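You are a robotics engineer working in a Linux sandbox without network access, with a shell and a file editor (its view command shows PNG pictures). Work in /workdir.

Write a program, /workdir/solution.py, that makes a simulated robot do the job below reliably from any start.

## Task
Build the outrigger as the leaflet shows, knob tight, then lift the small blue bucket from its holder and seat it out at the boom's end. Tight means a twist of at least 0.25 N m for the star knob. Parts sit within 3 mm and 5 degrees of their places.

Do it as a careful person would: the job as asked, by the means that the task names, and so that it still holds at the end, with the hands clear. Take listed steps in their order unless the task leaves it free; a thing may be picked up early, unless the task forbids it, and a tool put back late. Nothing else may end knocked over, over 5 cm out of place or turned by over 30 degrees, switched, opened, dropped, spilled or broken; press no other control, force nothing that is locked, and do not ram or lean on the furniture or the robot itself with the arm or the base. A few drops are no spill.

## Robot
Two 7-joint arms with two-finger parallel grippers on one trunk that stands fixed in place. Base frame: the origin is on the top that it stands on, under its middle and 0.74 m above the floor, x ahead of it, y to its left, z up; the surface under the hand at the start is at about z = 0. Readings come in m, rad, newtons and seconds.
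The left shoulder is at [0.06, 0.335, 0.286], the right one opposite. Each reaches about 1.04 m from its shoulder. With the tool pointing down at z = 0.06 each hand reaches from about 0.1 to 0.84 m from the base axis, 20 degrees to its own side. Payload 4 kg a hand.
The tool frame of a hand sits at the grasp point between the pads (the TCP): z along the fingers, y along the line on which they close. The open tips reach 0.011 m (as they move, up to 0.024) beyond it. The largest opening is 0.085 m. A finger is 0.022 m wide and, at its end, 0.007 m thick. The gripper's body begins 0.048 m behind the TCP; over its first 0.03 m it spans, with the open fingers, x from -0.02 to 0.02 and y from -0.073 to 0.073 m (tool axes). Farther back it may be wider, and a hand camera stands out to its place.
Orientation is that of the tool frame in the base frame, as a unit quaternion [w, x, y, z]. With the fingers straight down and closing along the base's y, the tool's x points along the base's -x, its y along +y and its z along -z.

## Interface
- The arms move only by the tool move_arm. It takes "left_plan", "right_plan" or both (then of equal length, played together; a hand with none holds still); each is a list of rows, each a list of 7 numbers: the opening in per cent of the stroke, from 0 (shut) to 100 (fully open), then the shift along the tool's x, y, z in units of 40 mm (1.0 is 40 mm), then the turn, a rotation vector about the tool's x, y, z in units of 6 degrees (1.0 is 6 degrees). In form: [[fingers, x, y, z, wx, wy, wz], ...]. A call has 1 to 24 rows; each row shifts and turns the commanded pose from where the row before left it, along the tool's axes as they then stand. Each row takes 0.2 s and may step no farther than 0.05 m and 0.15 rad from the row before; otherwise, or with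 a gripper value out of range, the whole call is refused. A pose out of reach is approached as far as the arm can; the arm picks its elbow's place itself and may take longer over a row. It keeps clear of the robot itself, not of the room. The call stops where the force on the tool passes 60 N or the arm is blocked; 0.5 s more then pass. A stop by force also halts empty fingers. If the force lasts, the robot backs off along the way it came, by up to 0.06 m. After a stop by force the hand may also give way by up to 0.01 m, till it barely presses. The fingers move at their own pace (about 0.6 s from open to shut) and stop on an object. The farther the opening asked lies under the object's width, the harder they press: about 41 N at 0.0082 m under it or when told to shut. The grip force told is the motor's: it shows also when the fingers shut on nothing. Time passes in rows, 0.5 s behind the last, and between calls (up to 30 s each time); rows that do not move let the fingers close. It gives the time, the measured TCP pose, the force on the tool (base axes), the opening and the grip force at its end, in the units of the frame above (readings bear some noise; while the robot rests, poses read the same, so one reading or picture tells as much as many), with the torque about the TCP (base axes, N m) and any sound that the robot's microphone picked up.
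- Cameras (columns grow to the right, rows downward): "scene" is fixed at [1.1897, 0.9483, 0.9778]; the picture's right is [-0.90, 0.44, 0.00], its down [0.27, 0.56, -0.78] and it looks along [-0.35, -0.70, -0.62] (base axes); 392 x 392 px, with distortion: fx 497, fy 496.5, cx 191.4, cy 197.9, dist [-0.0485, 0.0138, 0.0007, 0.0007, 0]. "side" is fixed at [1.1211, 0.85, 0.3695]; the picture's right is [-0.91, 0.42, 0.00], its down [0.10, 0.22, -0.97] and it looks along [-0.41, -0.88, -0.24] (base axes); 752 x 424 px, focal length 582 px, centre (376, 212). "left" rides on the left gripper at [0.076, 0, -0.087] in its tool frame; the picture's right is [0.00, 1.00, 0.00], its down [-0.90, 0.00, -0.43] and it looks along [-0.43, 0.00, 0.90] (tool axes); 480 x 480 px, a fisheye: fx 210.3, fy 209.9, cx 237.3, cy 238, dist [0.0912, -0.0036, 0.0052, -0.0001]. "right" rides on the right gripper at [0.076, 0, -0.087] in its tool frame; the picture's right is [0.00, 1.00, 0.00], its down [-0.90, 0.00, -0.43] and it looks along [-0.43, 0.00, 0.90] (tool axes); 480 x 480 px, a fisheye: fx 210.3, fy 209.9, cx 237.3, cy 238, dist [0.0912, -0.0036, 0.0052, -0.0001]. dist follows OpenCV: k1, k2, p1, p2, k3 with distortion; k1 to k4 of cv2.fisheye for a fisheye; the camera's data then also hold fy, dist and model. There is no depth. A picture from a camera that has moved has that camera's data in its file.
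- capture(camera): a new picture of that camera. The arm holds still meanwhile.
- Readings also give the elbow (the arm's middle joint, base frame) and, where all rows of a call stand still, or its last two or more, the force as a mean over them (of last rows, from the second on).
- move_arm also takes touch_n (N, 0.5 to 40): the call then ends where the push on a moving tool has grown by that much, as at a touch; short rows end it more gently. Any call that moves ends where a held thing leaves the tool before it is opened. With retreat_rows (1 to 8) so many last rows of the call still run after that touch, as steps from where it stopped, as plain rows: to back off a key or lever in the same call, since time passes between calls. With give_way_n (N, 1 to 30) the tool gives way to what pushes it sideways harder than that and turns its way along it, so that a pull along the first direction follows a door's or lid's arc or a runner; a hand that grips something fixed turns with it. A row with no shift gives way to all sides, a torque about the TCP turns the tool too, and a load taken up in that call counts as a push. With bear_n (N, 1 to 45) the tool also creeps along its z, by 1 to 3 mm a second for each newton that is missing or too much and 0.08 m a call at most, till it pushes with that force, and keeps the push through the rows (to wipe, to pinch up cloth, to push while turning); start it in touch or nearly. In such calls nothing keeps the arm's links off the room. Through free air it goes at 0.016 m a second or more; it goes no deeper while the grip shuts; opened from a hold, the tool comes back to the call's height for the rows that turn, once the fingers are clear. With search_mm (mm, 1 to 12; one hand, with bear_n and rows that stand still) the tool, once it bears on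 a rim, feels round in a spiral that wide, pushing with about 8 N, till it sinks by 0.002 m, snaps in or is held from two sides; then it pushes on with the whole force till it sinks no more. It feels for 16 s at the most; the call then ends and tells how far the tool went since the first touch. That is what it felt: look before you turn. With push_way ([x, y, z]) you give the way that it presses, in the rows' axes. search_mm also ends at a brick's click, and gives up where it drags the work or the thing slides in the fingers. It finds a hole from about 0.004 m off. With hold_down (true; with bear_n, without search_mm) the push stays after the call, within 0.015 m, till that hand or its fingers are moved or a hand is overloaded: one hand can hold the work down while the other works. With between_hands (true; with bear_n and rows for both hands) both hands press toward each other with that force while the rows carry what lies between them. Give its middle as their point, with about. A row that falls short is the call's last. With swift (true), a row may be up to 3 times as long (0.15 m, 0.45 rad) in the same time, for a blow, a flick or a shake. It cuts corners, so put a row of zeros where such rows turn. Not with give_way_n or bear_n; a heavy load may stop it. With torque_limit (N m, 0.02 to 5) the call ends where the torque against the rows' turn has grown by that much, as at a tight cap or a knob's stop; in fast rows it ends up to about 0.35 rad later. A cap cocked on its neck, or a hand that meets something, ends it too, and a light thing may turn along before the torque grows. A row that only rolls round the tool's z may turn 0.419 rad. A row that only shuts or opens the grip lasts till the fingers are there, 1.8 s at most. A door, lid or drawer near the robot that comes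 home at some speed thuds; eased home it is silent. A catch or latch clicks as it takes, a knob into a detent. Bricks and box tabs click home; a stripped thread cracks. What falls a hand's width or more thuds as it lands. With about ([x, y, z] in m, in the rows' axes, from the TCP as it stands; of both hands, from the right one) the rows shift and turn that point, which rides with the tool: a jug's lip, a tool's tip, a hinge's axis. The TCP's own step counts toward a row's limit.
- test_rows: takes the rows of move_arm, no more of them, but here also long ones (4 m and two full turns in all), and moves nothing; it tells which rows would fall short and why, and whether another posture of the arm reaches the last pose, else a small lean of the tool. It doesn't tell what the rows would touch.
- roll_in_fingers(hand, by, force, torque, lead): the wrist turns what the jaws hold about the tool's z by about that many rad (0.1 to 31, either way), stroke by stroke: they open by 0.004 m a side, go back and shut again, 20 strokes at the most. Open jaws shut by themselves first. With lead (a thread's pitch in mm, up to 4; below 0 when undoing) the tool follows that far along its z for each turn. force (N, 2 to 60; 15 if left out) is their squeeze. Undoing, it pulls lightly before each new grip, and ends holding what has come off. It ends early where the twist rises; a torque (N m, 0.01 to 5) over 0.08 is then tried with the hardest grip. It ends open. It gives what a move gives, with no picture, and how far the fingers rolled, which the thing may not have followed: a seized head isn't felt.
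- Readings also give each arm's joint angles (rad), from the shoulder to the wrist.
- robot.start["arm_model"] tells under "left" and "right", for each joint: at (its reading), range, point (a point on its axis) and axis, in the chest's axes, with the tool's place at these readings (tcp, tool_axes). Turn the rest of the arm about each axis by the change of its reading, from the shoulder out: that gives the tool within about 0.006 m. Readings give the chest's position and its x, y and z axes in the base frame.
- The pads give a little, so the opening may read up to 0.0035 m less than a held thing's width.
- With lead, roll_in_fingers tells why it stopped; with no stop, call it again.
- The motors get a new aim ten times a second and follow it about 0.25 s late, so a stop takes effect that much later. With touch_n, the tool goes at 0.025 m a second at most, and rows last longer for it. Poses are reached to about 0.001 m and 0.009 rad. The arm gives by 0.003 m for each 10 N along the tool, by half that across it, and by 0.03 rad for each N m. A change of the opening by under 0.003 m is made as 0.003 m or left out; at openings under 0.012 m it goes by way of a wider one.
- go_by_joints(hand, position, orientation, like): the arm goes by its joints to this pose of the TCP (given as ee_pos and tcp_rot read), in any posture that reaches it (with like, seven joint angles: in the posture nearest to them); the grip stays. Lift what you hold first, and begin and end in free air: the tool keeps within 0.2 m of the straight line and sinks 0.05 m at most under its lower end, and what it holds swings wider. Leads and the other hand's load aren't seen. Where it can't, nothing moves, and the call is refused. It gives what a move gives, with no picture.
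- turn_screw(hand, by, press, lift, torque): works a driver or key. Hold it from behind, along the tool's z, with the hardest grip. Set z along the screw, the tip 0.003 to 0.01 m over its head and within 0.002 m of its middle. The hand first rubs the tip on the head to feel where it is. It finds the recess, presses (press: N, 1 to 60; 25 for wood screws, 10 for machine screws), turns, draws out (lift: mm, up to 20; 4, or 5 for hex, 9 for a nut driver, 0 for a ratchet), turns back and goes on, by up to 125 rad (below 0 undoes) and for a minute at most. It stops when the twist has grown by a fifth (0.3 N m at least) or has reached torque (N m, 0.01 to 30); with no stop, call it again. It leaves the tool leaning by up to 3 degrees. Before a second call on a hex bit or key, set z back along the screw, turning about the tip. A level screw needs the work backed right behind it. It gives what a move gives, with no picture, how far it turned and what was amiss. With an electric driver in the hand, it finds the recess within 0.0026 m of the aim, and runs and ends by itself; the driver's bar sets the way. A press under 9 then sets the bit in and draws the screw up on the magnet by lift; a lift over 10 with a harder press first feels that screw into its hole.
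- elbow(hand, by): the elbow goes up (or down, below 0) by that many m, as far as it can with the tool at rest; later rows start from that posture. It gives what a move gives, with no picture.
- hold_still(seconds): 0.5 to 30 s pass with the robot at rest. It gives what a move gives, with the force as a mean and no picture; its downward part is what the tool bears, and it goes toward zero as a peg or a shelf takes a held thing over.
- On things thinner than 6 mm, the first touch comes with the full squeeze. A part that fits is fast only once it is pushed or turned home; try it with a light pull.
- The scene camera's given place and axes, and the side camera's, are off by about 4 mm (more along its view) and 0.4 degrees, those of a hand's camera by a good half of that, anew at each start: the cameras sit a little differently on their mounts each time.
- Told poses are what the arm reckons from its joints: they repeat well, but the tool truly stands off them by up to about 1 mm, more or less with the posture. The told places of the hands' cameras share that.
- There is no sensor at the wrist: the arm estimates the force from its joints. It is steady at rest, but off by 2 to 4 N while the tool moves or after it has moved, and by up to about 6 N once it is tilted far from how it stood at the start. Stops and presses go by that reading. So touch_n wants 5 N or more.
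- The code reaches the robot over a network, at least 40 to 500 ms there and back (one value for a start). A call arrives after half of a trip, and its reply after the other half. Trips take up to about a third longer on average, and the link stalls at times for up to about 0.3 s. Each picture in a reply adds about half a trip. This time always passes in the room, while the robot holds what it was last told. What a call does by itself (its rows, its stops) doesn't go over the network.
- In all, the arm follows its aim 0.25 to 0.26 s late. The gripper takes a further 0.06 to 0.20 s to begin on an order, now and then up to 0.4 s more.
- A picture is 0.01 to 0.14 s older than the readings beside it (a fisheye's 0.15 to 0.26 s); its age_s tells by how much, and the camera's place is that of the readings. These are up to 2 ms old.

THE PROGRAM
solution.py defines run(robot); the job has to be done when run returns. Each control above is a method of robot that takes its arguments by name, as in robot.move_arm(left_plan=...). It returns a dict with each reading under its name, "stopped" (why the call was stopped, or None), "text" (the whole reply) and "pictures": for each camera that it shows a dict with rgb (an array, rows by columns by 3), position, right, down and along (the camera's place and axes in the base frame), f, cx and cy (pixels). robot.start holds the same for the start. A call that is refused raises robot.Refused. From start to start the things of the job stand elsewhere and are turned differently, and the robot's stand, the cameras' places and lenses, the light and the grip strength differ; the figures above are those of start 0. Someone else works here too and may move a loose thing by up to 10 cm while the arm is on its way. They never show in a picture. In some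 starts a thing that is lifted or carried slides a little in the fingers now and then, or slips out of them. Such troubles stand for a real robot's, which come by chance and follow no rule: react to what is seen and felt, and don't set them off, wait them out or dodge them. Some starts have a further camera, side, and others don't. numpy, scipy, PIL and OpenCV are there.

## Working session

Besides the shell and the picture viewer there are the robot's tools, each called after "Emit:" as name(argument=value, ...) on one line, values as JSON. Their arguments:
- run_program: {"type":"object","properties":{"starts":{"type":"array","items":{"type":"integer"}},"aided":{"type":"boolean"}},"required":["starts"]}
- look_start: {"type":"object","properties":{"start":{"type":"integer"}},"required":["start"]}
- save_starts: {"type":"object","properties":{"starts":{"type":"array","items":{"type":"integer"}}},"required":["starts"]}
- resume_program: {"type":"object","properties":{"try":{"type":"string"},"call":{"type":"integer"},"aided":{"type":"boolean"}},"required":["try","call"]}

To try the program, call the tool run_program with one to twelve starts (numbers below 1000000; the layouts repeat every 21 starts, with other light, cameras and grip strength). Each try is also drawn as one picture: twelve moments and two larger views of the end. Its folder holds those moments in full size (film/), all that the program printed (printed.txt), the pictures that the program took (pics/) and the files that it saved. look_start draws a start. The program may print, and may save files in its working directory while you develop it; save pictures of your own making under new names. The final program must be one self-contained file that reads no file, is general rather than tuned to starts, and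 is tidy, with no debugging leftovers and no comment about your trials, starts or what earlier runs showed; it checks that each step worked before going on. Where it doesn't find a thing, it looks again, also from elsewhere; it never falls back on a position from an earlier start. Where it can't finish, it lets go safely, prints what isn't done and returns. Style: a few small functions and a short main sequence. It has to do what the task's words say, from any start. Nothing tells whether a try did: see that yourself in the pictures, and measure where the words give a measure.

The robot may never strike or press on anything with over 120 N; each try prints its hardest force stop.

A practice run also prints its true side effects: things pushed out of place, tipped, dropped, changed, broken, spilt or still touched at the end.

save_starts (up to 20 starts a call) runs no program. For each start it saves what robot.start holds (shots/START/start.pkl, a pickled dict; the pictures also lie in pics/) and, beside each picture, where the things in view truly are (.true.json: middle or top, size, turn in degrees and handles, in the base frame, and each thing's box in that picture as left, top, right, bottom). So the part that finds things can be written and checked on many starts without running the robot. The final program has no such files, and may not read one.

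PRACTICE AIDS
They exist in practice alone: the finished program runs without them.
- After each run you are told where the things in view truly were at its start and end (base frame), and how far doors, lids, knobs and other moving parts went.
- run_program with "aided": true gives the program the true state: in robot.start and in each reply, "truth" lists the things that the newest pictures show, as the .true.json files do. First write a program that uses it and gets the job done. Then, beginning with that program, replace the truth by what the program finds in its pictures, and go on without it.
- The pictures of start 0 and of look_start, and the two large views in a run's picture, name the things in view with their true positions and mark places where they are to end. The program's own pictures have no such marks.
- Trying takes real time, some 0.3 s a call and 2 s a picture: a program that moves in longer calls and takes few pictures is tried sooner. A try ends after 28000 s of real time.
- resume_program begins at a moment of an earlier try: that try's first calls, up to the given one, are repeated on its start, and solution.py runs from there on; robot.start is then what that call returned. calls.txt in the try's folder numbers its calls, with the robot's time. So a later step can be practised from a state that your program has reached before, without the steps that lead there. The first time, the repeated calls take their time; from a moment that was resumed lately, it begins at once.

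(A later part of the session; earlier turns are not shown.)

View /workdir/v/scenes.png

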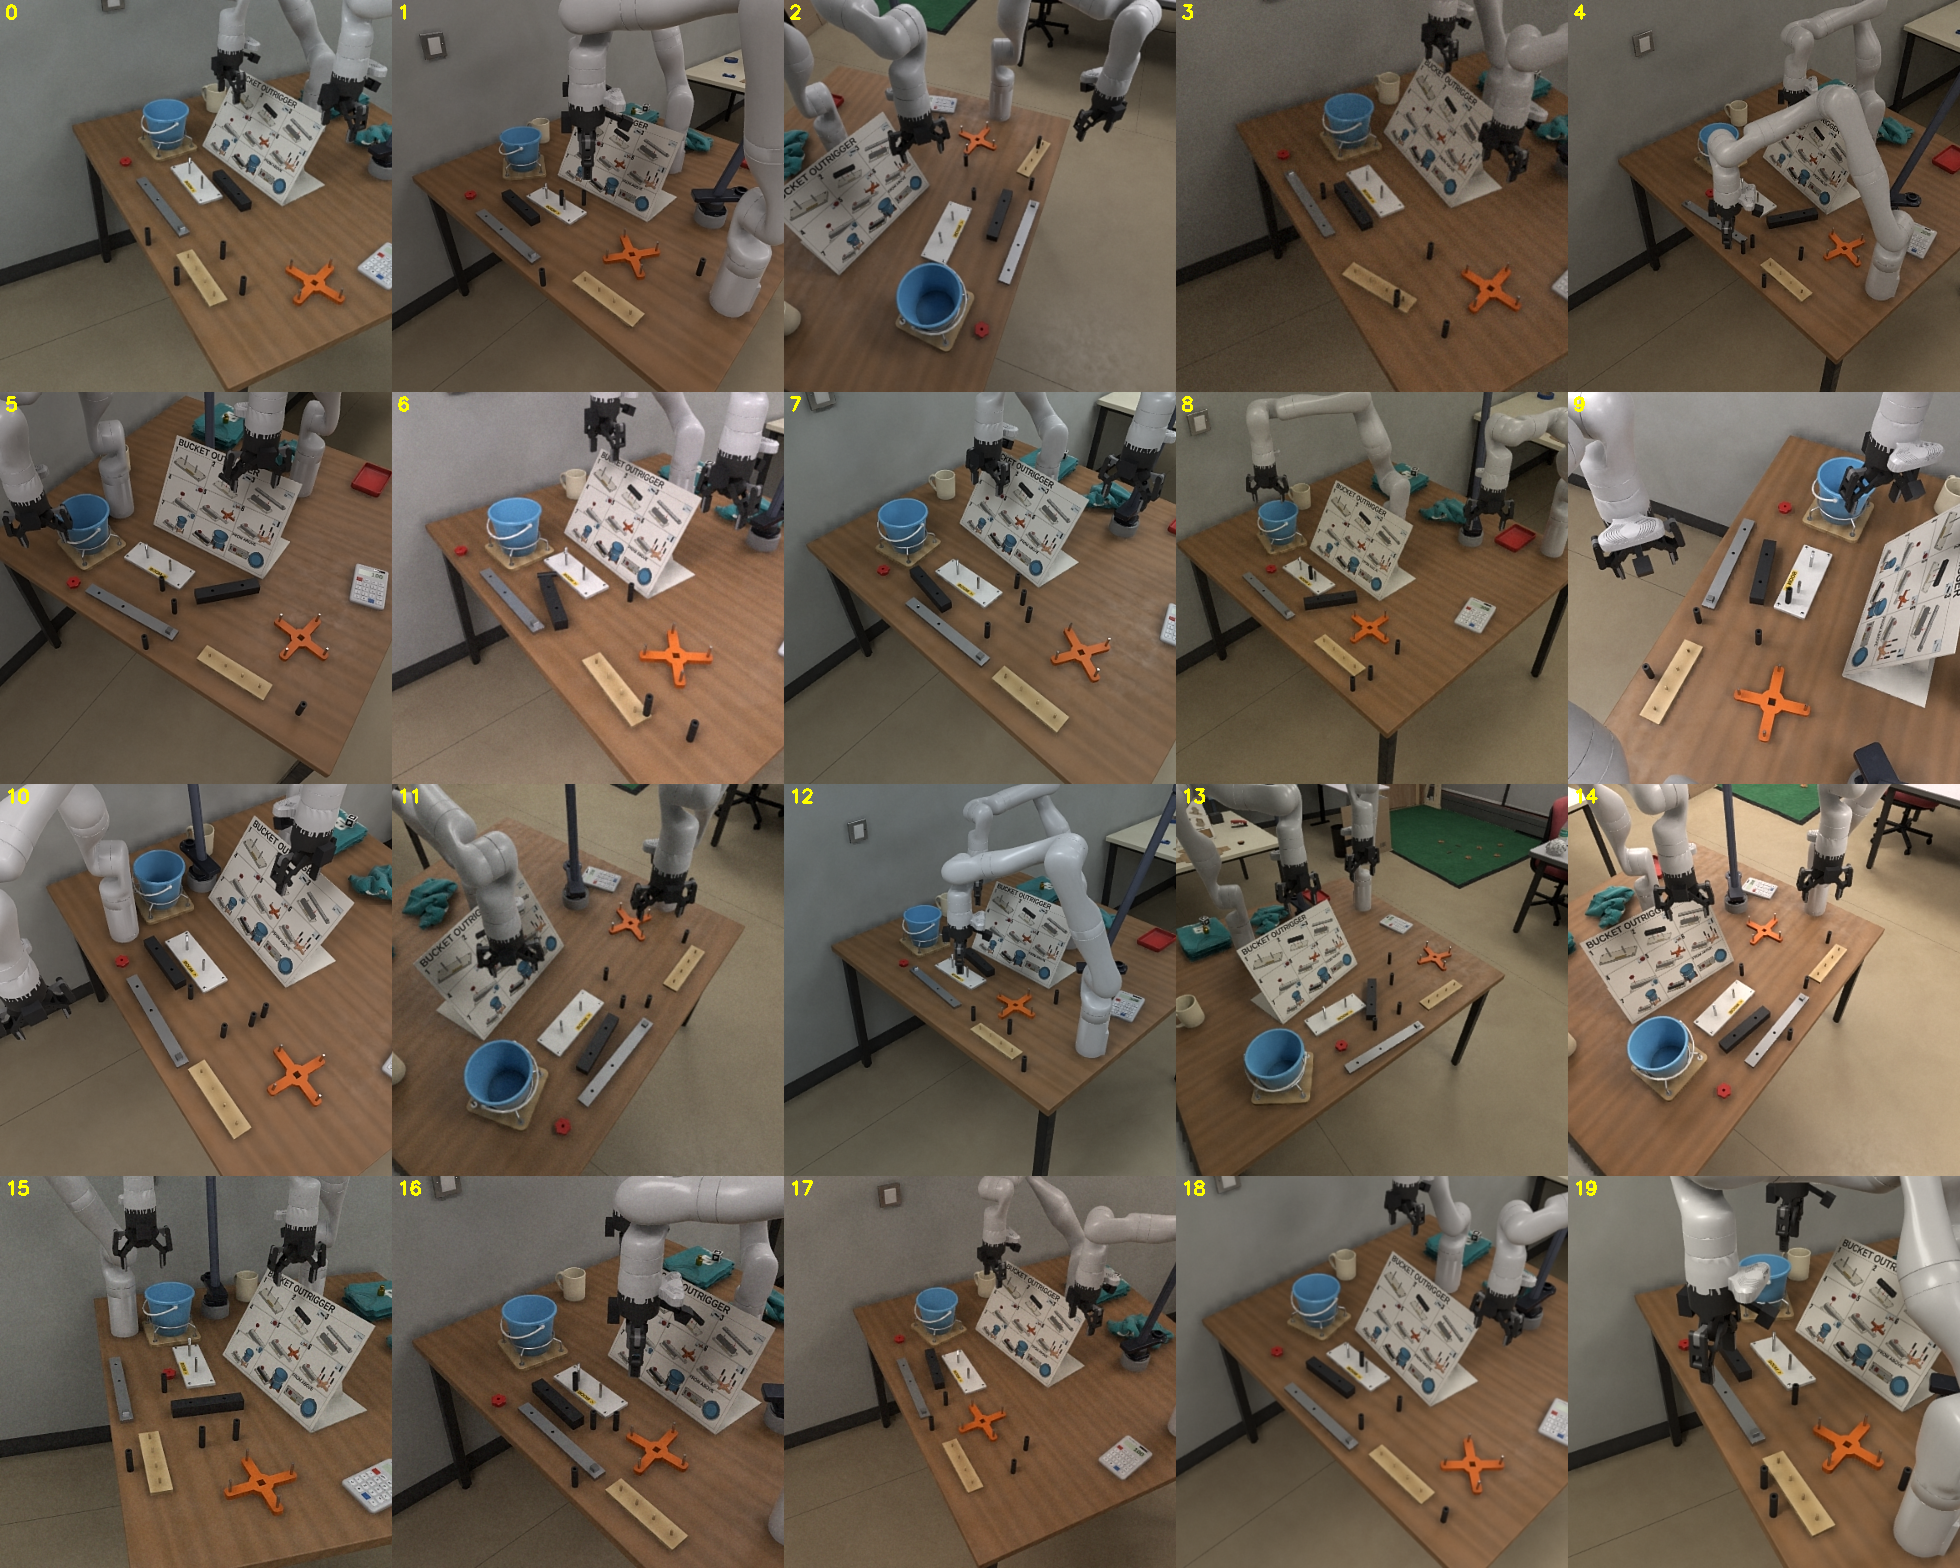

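View /workdir/v/sides.png

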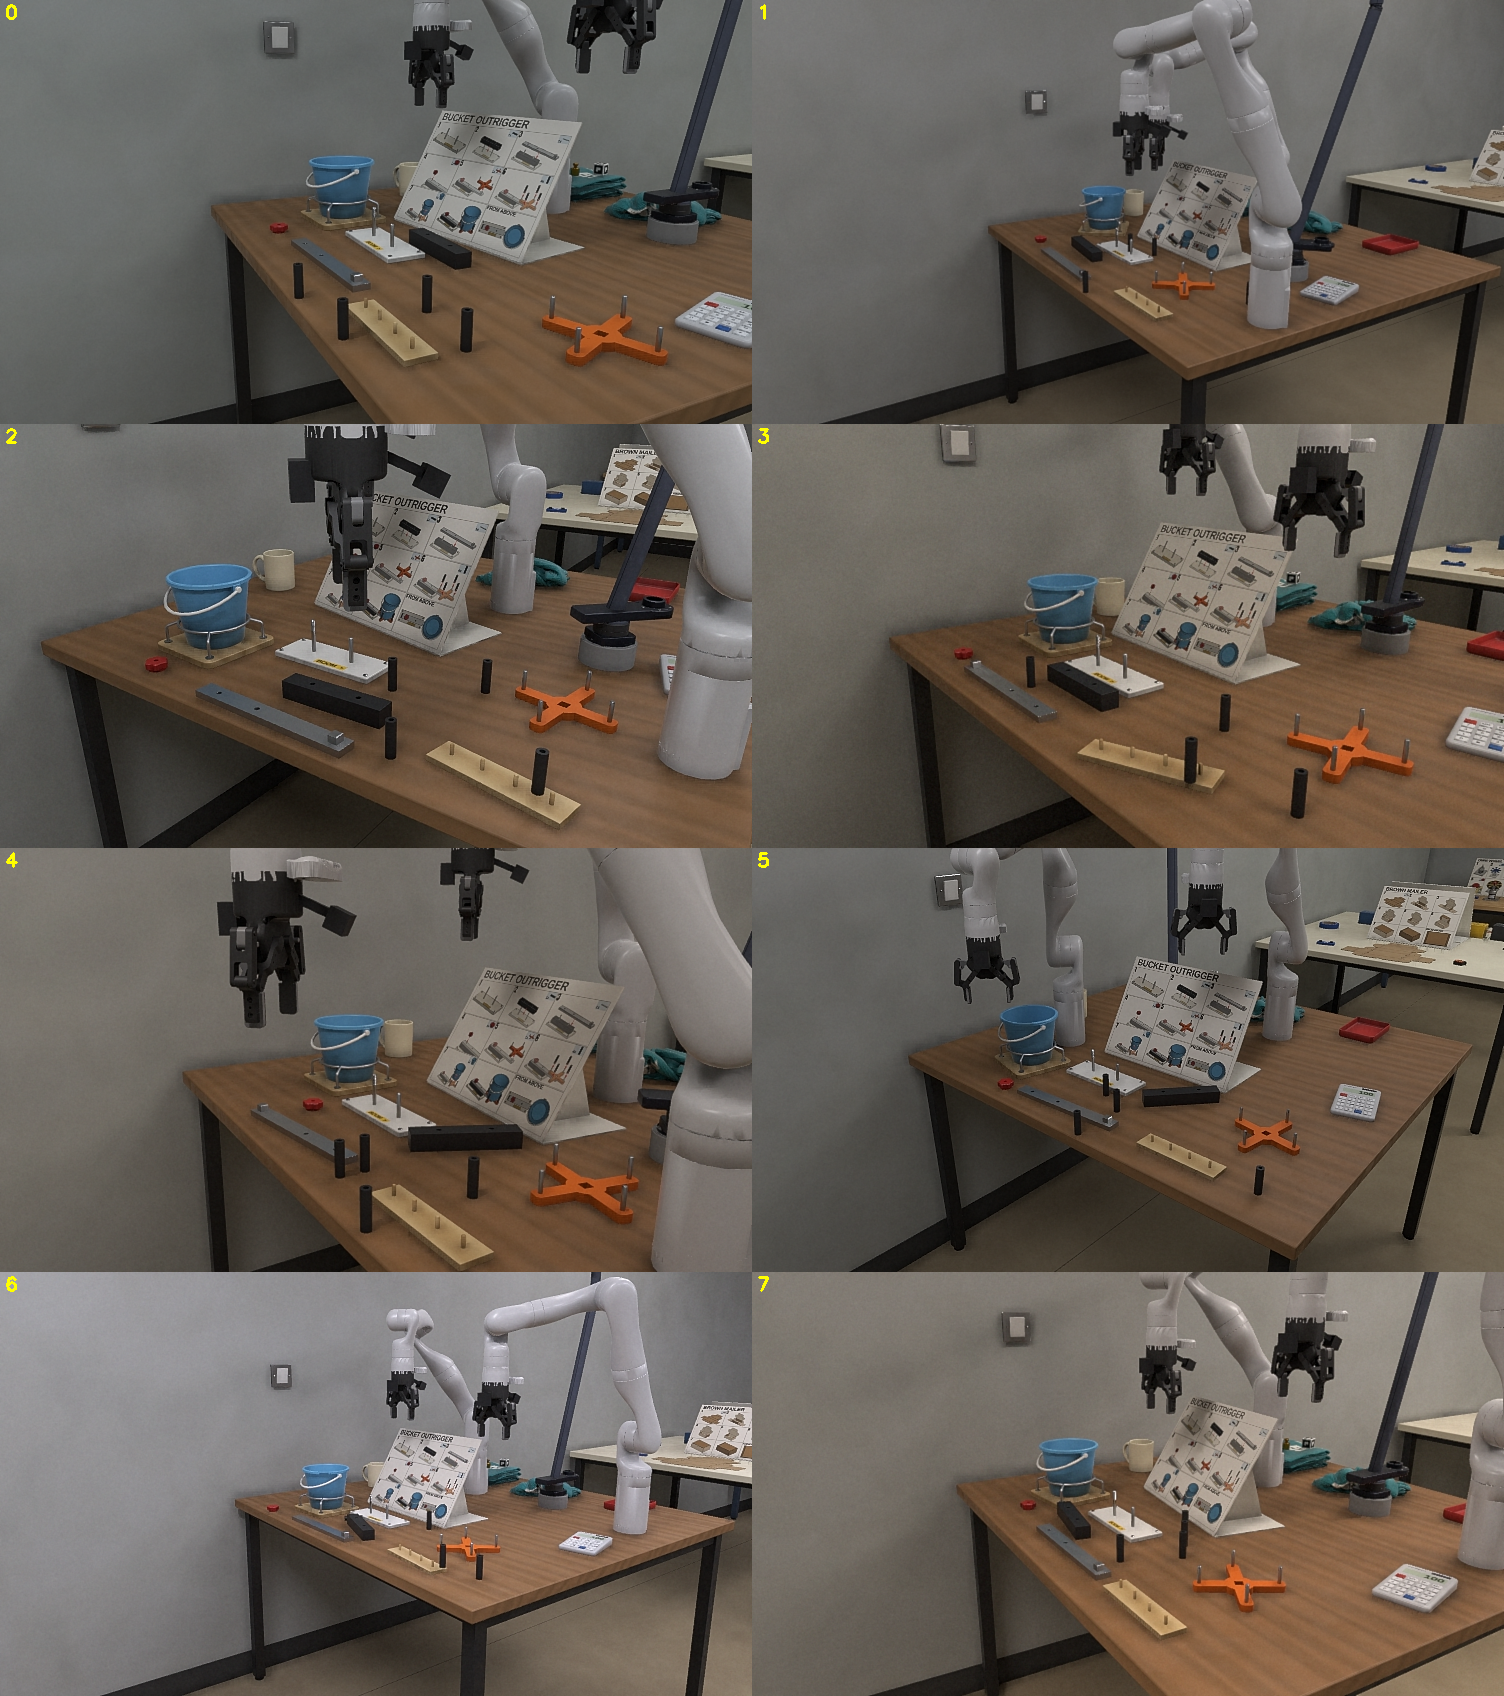

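View /workdir/v/r0.png

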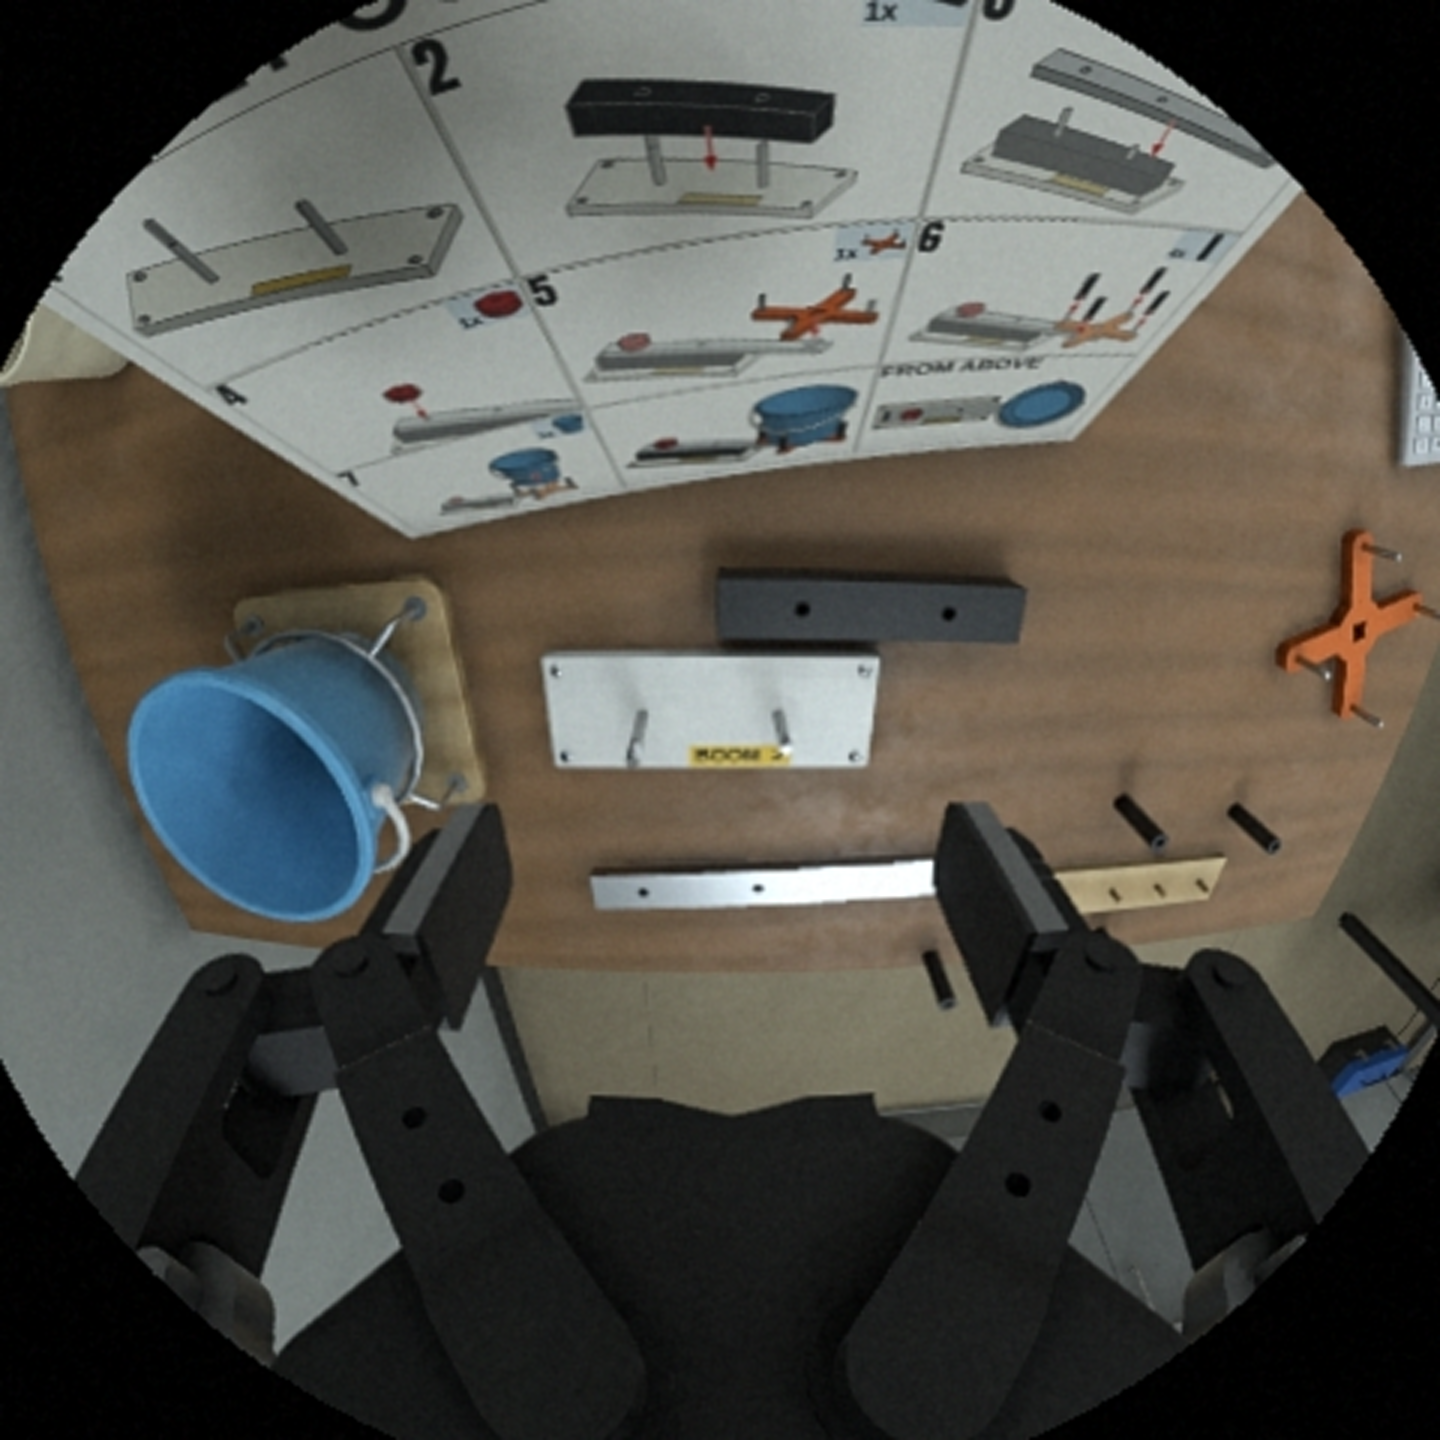

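```bash
cd /workdir; cat > truth.py <<'EOF'
import json, glob, pickle, numpy as np
def things(i):
    out={}
    for f in glob.glob(f'shots/{i}/pics/*.true.json'):
        for t in json.load(open(f))['things']:
            out[(t['name'],tuple(t['centre']))]=t
    return list(out.values())
def start(i): return pickle.load(open(f'shots/{i}/start.pkl','rb'))
EOF
python3 -c "
from truth import *
for i in range(20):
    s=start(i)
    print('---',i, 'L',s['left_ee_pos'],s['left_tcp_rot'],'R',s['right_ee_pos'],s['right_tcp_rot'],'scene',s['pictures']['scene']['position'], list(s['pictures']))
    T=sorted(things(i),key=lambda t:t['name'])
    print('  '+'; '.join('%s %s %s'%(t['name'].replace('small ','').replace('guide ','').replace('outrigger ',''),t['centre'][:2],t.get('yaw',t.get('now'))) for t in T))
sizes={}
for i in range(20):
    for t in things(i):
        if 'size' in t: sizes.setdefault(t['name'],set()).add(tuple(t['size'])+tuple(t['foot_top_z']))
for k,v in sizes.items(): print(k,v)
"
```

```text
--- 0 L [0.4241, 0.1785, 0.3707] [0.0, -0.001, 1.0, 0.0] R [0.4985, -0.2162, 0.3019] [0.001, -0.001, 1.0, 0.0] scene [1.1897 0.9483 0.9778] ['scene', 'right', 'left', 'side']
  boom [0.755, -0.159] 93.0; calculator [0.31, 0.35] 104.0; carrier cross [0.529, 0.314] -159.0; sleeve [0.854, -0.022] -43.0; sleeve [0.843, 0.149] -10.0; sleeve [0.691, 0.119] -63.0; sleeve [0.708, 0.253] -96.0; leaflet [0.356, -0.217] 99.0; riser block [0.528, -0.121] 89.0; bucket [0.596, -0.473] 93.0; bucket handle [0.65, -0.47] -25.0; bucket holder [0.596, -0.473] 93.0; star knob [0.773, -0.427] -78.0
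--- 1 L [0.4185, 0.19, 0.3266] [-0.001, 0.001, 1.0, 0.0] R [0.426, -0.173, 0.2778] [-0.001, 0.001, 1.0, 0.0] scene [0.4459 0.8538 0.7133] ['scene', 'right', 'left', 'side']
  boom [0.661, 0.068] 133.0; carrier cross [0.284, 0.168] -170.0; sleeve [0.415, -0.09] -68.0; sleeve [0.49, -0.075] 132.0; sleeve [0.106, 0.236] -6.0; sleeve [0.532, 0.261] 147.0; leaflet [0.295, -0.201] 136.0; peg strip [0.368, 0.311] 135.0; riser block [0.632, -0.059] 128.0; bucket [0.652, -0.339] 98.0; bucket handle [0.705, -0.331] -25.0; bucket holder [0.652, -0.339] 98.0; star knob [0.821, -0.14] -116.0
--- 2 L [0.5365, 0.3729, 0.2856] [0.001, 0.001, 1.0, 0.0] R [0.4491, -0.0985, 0.3157] [0.0, 0.0, 1.0, 0.001] scene [ 1.0162 -0.2027  0.9117] ['scene', 'right', 'left', 'side']
  boom [0.632, 0.121] 134.0; carrier cross [0.173, 0.174] 124.0; sleeve [0.307, 0.373] -77.0; sleeve [0.467, 0.251] -11.0; sleeve [0.424, 0.05] -127.0; sleeve [0.27, 0.085] -41.0; leaflet [0.331, -0.302] 120.0; peg strip [0.344, 0.336] 125.0; riser block [0.527, 0.1] 137.0; bucket [0.734, -0.201] 132.0; bucket handle [0.774, -0.165] -25.0; bucket holder [0.734, -0.201] 132.0; star knob [0.833, -0.105] -83.0
--- 3 L [0.4474, 0.1062, 0.2764] [0.0, 0.0, 1.0, 0.0] R [0.3658, -0.2784, 0.3502] [0.0, 0.0, 1.0, 0.0] scene [1.1596 0.7592 1.0571] ['scene', 'right', 'left', 'side']
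  boom [0.805, -0.271] -90.0; calculator [0.31, 0.35] 104.0; carrier cross [0.53, 0.248] 109.0; sleeve [0.753, -0.27] 175.0; sleeve [0.763, 0.174] -42.0; sleeve [0.705, 0.296] -45.0; sleeve [0.603, 0.081] -117.0; leaflet [0.34, -0.253] 88.0; peg strip [0.773, 0.102] 115.0; riser block [0.697, -0.186] 89.0; bucket [0.557, -0.474] 87.0; bucket handle [0.611, -0.477] -25.0; bucket holder [0.557, -0.474] 87.0; star knob [0.787, -0.514] 133.0
--- 4 L [0.5388, 0.3672, 0.278] [0.0, 0.0, 1.0, -0.001] R [0.3642, -0.0938, 0.3523] [0.0, 0.0, 1.0, 0.0] scene [0.4032 1.3366 1.3347] ['scene', 'right', 'left', 'side']
  boom [0.64, 0.058] -37.0; carrier cross [0.164, 0.17] -58.0; sleeve [0.487, 0.17] 169.0; sleeve [0.438, 0.339] -80.0; sleeve [0.518, 0.199] 95.0; sleeve [0.318, 0.216] -23.0; leaflet [0.271, -0.229] 128.0; peg strip [0.368, 0.311] 135.0; riser block [0.348, 0.034] 18.0; bucket [0.652, -0.293] 135.0; bucket handle [0.69, -0.255] -25.0; star knob [0.668, -0.09] -169.0
--- 5 L [0.4607, -0.0035, 0.3779] [0.001, 0.0, 1.0, -0.001] R [0.4426, -0.4999, 0.2694] [0.001, -0.001, 1.0, -0.001] scene [ 1.1495 -0.2667  0.9502] ['scene', 'right', 'left', 'side']
  boom [0.501, -0.333] 48.0; carrier cross [0.672, 0.118] 125.0; sleeve [0.436, -0.231] 49.0; sleeve [0.866, 0.047] 149.0; sleeve [0.622, -0.3] -180.0; sleeve [0.522, -0.207] 27.0; leaflet [0.236, -0.009] 46.0; riser block [0.485, -0.046] 93.0; bucket [0.217, -0.436] 31.0; bucket handle [0.245, -0.482] -25.0; bucket holder [0.217, -0.436] 31.0; star knob [0.371, -0.493] -27.0
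--- 6 L [0.4451, 0.1159, 0.3006] [0.0, 0.0, 1.0, 0.0] R [0.472, -0.2693, 0.3272] [0.001, 0.0, 1.0, 0.0] scene [1.144  0.5678 0.7286] ['scene', 'right', 'left', 'side']
  boom [0.817, -0.232] 91.0; calculator [0.31, 0.35] 104.0; carrier cross [0.601, 0.186] 51.0; sleeve [0.676, -0.262] 63.0; sleeve [0.548, -0.037] -43.0; sleeve [0.762, 0.26] -37.0; sleeve [0.727, 0.349] 134.0; leaflet [0.408, -0.222] 89.0; peg strip [0.771, 0.167] 84.0; riser block [0.732, -0.142] 71.0; bucket [0.677, -0.428] 92.0; bucket handle [0.732, -0.426] -25.0; bucket holder [0.677, -0.428] 92.0; star knob [0.834, -0.527] 153.0
--- 7 L [0.3677, 0.0821, 0.3359] [0.0, 0.0, 1.0, 0.0] R [0.4708, -0.2712, 0.2705] [-0.001, 0.001, 1.0, 0.0] scene [1.1512 0.3317 0.8141] ['scene', 'right', 'left', 'side']
  boom [0.783, -0.136] 90.0; calculator [0.31, 0.35] 104.0; carrier cross [0.585, 0.184] 150.0; sleeve [0.551, -0.042] 111.0; sleeve [0.713, -0.039] -97.0; sleeve [0.591, 0.01] 29.0; sleeve [0.511, -0.098] 165.0; leaflet [0.339, -0.24] 82.0; riser block [0.711, -0.28] 80.0; bucket [0.622, -0.496] 97.0; bucket handle [0.676, -0.489] -25.0; bucket holder [0.622, -0.496] 97.0; star knob [0.76, -0.455] -86.0
--- 8 L [0.4554, -0.0643, 0.3779] [0.0, -0.001, 1.0, 0.0] R [0.2083, -0.7814, 0.3044] [0.0, 0.0, 1.0, 0.0] scene [ 1.7453 -0.4027  1.2434] ['scene', 'right', 'left', 'side']
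  boom [0.386, -0.791] 42.0; calculator [0.467, -0.042] 59.0; carrier cross [0.545, -0.412] -44.0; sleeve [0.292, -0.641] 92.0; sleeve [0.754, -0.406] 135.0; sleeve [0.645, -0.32] -129.0; sleeve [0.798, -0.458] 68.0; leaflet [0.179, -0.456] 43.0; riser block [0.415, -0.557] 104.0; bucket [0.036, -0.793] 30.0; bucket handle [0.063, -0.84] -25.0; bucket holder [0.036, -0.793] 30.0; star knob [0.239, -0.802] -37.0
--- 9 L [0.4666, 0.2785, 0.3087] [0.001, 0.001, 1.0, -0.001] R [0.4343, -0.1516, 0.3439] [0.0, 0.0, 1.0, 0.0] scene [0.0024 0.2474 0.8957] ['scene', 'right', 'left', 'side']
  boom [0.64, 0.081] 140.0; carrier cross [0.239, 0.12] -34.0; sleeve [0.464, -0.014] -16.0; sleeve [0.389, 0.094] 121.0; sleeve [0.397, 0.356] -157.0; sleeve [0.495, 0.212] 142.0; leaflet [0.326, -0.27] 136.0; peg strip [0.368, 0.311] 135.0; riser block [0.571, 0.011] 148.0; bucket [0.694, -0.275] 132.0; bucket handle [0.735, -0.239] -25.0; bucket holder [0.694, -0.275] 132.0; star knob [0.767, -0.133] 107.0
--- 10 L [0.456, -0.061, 0.3779] [0.0, 0.0, 1.0, 0.0] R [0.4234, -0.6483, 0.2752] [0.0, 0.0, 1.0, 0.0] scene [ 0.891  -0.6072  0.9642] ['scene', 'right', 'left', 'side']
  boom [0.389, -0.401] -3.0; carrier cross [0.718, -0.185] 88.0; sleeve [0.379, -0.283] 172.0; sleeve [0.54, -0.191] -33.0; sleeve [0.535, -0.147] -40.0; sleeve [0.527, -0.274] 131.0; leaflet [0.29, 0.065] -2.0; peg strip [0.66, -0.38] 0.0; riser block [0.242, -0.289] 0.0; bucket [0.005, -0.163] -7.0; star knob [0.17, -0.392] 106.0
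--- 11 L [0.4351, 0.1498, 0.3404] [0.0, 0.0, 1.0, 0.0] R [0.5015, -0.2089, 0.275] [0.0, 0.0, 1.0, 0.0] scene [ 1.0314 -0.1251  0.9683] ['scene', 'right', 'left', 'side']
  boom [0.65, 0.03] 133.0; carrier cross [0.153, 0.177] -72.0; sleeve [0.372, 0.047] -164.0; sleeve [0.256, 0.345] -46.0; sleeve [0.48, 0.078] 2.0; sleeve [0.49, 0.155] 102.0; leaflet [0.315, -0.277] 140.0; peg strip [0.368, 0.311] 135.0; riser block [0.597, -0.015] 142.0; bucket [0.694, -0.273] 153.0; bucket handle [0.719, -0.225] -25.0; bucket holder [0.694, -0.273] 153.0; star knob [0.808, -0.141] -111.0
--- 12 L [0.4808, 0.2532, 0.2775] [0.0, 0.0, 1.0, 0.0] R [0.4419, -0.1268, 0.3167] [0.0, 0.0, 1.0, 0.0] scene [0.3765 1.5515 1.1372] ['scene', 'right', 'left', 'side']
  boom [0.606, 0.012] -50.0; carrier cross [0.298, 0.124] -42.0; sleeve [0.279, 0.439] -73.0; sleeve [0.321, 0.263] 152.0; sleeve [0.447, 0.198] -178.0; sleeve [0.149, 0.091] -140.0; leaflet [0.257, -0.208] 137.0; peg strip [0.368, 0.311] 135.0; riser block [0.443, -0.152] -56.0; bucket [0.682, -0.31] 129.0; bucket handle [0.725, -0.276] -25.0; bucket holder [0.682, -0.31] 129.0; star knob [0.748, -0.141] 99.0
--- 13 L [0.3636, 0.0968, 0.3579] [0.0, 0.0, 1.0, 0.0] R [0.4161, -0.1971, 0.3603] [0.001, 0.001, 1.0, 0.0] scene [ 1.2262 -0.5699  0.8511] ['scene', 'right', 'left', 'side']
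  boom [0.826, -0.167] 86.0; calculator [0.31, 0.35] 104.0; carrier cross [0.613, 0.303] -107.0; sleeve [0.744, -0.149] 148.0; sleeve [0.743, -0.034] -169.0; sleeve [0.51, 0.126] 110.0; sleeve [0.611, 0.048] 154.0; leaflet [0.385, -0.213] 103.0; riser block [0.634, -0.075] -40.0; bucket [0.717, -0.488] 54.0; star knob [0.734, -0.285] -52.0
--- 14 L [0.4007, 0.2253, 0.3445] [0.0, -0.001, 1.0, 0.002] R [0.4362, -0.1454, 0.3521] [0.0, 0.0, 1.0, 0.0] scene [ 1.1078 -0.0419  0.925 ] ['scene', 'right', 'left', 'side']
  boom [0.615, 0.084] 136.0; carrier cross [0.175, 0.097] -43.0; sleeve [0.652, 0.111] -97.0; sleeve [0.463, 0.203] -108.0; sleeve [0.261, 0.336] 93.0; sleeve [0.378, -0.012] -75.0; leaflet [0.345, -0.263] 123.0; peg strip [0.368, 0.311] 135.0; riser block [0.609, -0.023] -53.0; bucket [0.692, -0.26] 137.0; bucket handle [0.729, -0.221] -25.0; bucket holder [0.692, -0.26] 137.0; star knob [0.796, -0.104] 179.0
--- 15 L [0.4515, 0.0859, 0.3066] [0.0, 0.001, 1.0, 0.0] R [0.3594, -0.2871, 0.3455] [0.001, -0.004, 1.0, 0.0] scene [ 1.5695 -0.4279  0.8168] ['scene', 'right', 'left', 'side']
  boom [0.396, -0.378] 1.0; carrier cross [0.837, -0.115] 97.0; sleeve [0.679, -0.21] 170.0; sleeve [0.436, -0.259] -32.0; sleeve [0.671, -0.123] 82.0; sleeve [0.721, -0.388] -156.0; leaflet [0.466, 0.098] 16.0; riser block [0.544, -0.163] -92.0; bucket [0.107, -0.181] 2.0; bucket handle [0.109, -0.235] -25.0; bucket holder [0.107, -0.181] 2.0; star knob [0.366, -0.234] 156.0
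--- 16 L [0.412, 0.2039, 0.3459] [0.0, 0.0, 1.0, 0.0] R [0.4302, -0.1627, 0.347] [0.0, 0.0, 1.0, 0.0] scene [0.4502 0.9678 0.9241] ['scene', 'right', 'left', 'side']
  boom [0.577, 0.108] 134.0; carrier cross [0.337, 0.133] -126.0; sleeve [0.436, 0.058] 69.0; sleeve [0.551, -0.075] 133.0; sleeve [0.494, 0.058] 35.0; sleeve [0.525, 0.243] -140.0; leaflet [0.255, -0.158] 132.0; peg strip [0.368, 0.311] 135.0; riser block [0.595, -0.013] 132.0; bucket [0.7, -0.266] 125.0; bucket handle [0.745, -0.235] -25.0; bucket holder [0.7, -0.266] 125.0; star knob [0.754, -0.016] -17.0
--- 17 L [0.3657, 0.0905, 0.3689] [0.0, -0.002, 1.0, -0.001] R [0.4646, -0.2823, 0.3316] [0.0, 0.001, 1.0, 0.0] scene [1.147  1.0098 1.2613] ['scene', 'right', 'left', 'side']
  boom [0.802, -0.221] 86.0; calculator [0.31, 0.35] 104.0; carrier cross [0.649, 0.032] -88.0; sleeve [0.725, -0.099] 35.0; sleeve [0.809, -0.016] 27.0; sleeve [0.571, 0.185] 102.0; sleeve [0.649, 0.246] 10.0; leaflet [0.319, -0.247] 103.0; riser block [0.698, -0.269] 80.0; bucket [0.592, -0.493] 103.0; bucket handle [0.645, -0.481] -25.0; bucket holder [0.592, -0.493] 103.0; star knob [0.758, -0.489] 5.0
--- 18 L [0.4419, 0.1306, 0.2835] [0.001, -0.001, 1.0, 0.0] R [0.3506, -0.2969, 0.3745] [0.0, 0.0, 1.0, 0.0] scene [1.3004 0.6216 1.1024] ['scene', 'right', 'left', 'side']
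  boom [0.82, -0.14] 91.0; calculator [0.31, 0.35] 104.0; carrier cross [0.62, 0.27] -131.0; sleeve [0.597, -0.207] -93.0; sleeve [0.792, 0.324] 103.0; sleeve [0.629, -0.003] 154.0; sleeve [0.757, -0.025] 5.0; leaflet [0.428, -0.144] 82.0; peg strip [0.78, 0.16] 90.0; riser block [0.707, -0.232] 94.0; bucket [0.557, -0.485] 103.0; bucket handle [0.61, -0.473] -25.0; star knob [0.764, -0.444] -125.0
--- 19 L [0.4407, 0.3183, 0.3005] [0.0, 0.0, 1.0, 0.0] R [0.4444, -0.1192, 0.335] [0.001, 0.0, 1.0, -0.001] scene [0.1967 0.8295 0.7322] ['scene', 'right', 'left', 'side']
  boom [0.518, 0.106] 136.0; carrier cross [0.222, 0.166] -112.0; sleeve [0.367, 0.061] -124.0; sleeve [0.325, 0.373] 145.0; sleeve [0.362, 0.318] 171.0; sleeve [0.098, 0.235] 136.0; leaflet [0.221, -0.192] 142.0; peg strip [0.297, 0.311] 135.0; riser block [0.574, -0.051] 133.0; bucket [0.576, -0.348] 115.0; bucket handle [0.626, -0.325] -25.0; bucket holder [0.576, -0.348] 115.0; star knob [0.72, -0.065] 164.0
riser block {(0.19, 0.036, 0.032, 0.0, 0.032)}
boom {(0.31, 0.034, 0.025, 0.0, 0.025)}
carrier cross {(0.17, 0.17, 0.048, 0.0, 0.048)}
small bucket {(0.162, 0.159, 0.136, 0.014, 0.15)}
guide sleeve {(0.016, 0.015, 0.058, 0.01, 0.068), (0.016, 0.015, 0.058, 0.012, 0.07), (0.016, 0.015, 0.058, -0.001, 0.017), (0.016, 0.015, 0.058, 0.0, 0.058)}
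star knob {(0.04, 0.04, 0.018, 0.0, 0.018)}
outrigger leaflet {(0.42, 0.193, 0.265, 0.0, 0.265)}
small bucket holder {(0.17, 0.17, 0.059, 0.0, 0.059)}
calculator {(0.1, 0.145, 0.02, 0.0, 0.02)}
peg strip {(0.2, 0.05, 0.026, 0.0, 0.026)}
```

Emit:
save_starts(starts=[20,21,22,23,24,25,26,27,28,29,30,31,32,33,34,35,36,37,38,39])

```text
shots/20: start.pkl, pics/000_scene.true.json, pics/000_right.true.json, pics/000_left.true.json, pics/000_side.true.json
shots/21: start.pkl, pics/000_scene.true.json, pics/000_right.true.json, pics/000_left.true.json, pics/000_side.true.json
shots/22: start.pkl, pics/000_scene.true.json, pics/000_right.true.json, pics/000_left.true.json, pics/000_side.true.json
shots/23: start.pkl, pics/000_scene.true.json, pics/000_right.true.json, pics/000_left.true.json, pics/000_side.true.json
shots/24: start.pkl, pics/000_scene.true.json, pics/000_right.true.json, pics/000_left.true.json, pics/000_side.true.json
shots/25: start.pkl, pics/000_scene.true.json, pics/000_right.true.json, pics/000_left.true.json, pics/000_side.true.json
shots/26: start.pkl, pics/000_scene.true.json, pics/000_right.true.json, pics/000_left.true.json, pics/000_side.true.json
shots/27: start.pkl, pics/000_scene.true.json, pics/000_right.true.json, pics/000_left.true.json, pics/000_side.true.json
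shots/28: start.pkl, pics/000_scene.true.json, pics/000_right.true.json, pics/000_left.true.json, pics/000_side.true.json
shots/29: start.pkl, pics/000_scene.true.json, pics/000_right.true.json, pics/000_left.true.json, pics/000_side.true.json
shots/30: start.pkl, pics/000_scene.true.json, pics/000_right.true.json, pics/000_left.true.json, pics/000_side.true.json
shots/31: start.pkl, pics/000_scene.true.json, pics/000_right.true.json, pics/000_left.true.json, pics/000_side.true.json
shots/32: start.pkl, pics/000_scene.true.json, pics/000_right.true.json, pics/000_left.true.json, pics/000_side.true.json
shots/33: start.pkl, pics/000_scene.true.json, pics/000_right.true.json, pics/000_left.true.json, pics/000_side.true.json
shots/34: start.pkl, pics/000_scene.true.json, pics/000_right.true.json, pics/000_left.true.json, pics/000_side.true.json
shots/35: start.pkl, pics/000_scene.true.json, pics/000_right.true.json, pics/000_left.true.json, pics/000_side.true.json
shots/36: start.pkl, pics/000_scene.true.json, pics/000_right.true.json, pics/000_left.true.json, pics/000_side.true.json
shots/37: start.pkl, pics/000_scene.true.json, pics/000_right.true.json, pics/000_left.true.json, pics/000_side.true.json
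shots/38: start.pkl, pics/000_scene.true.json, pics/000_right.true.json, pics/000_left.true.json, pics/000_side.true.json
shots/39: start.pkl, pics/000_scene.true.json, pics/000_right.true.json, pics/000_left.true.json, pics/000_side.true.json
```

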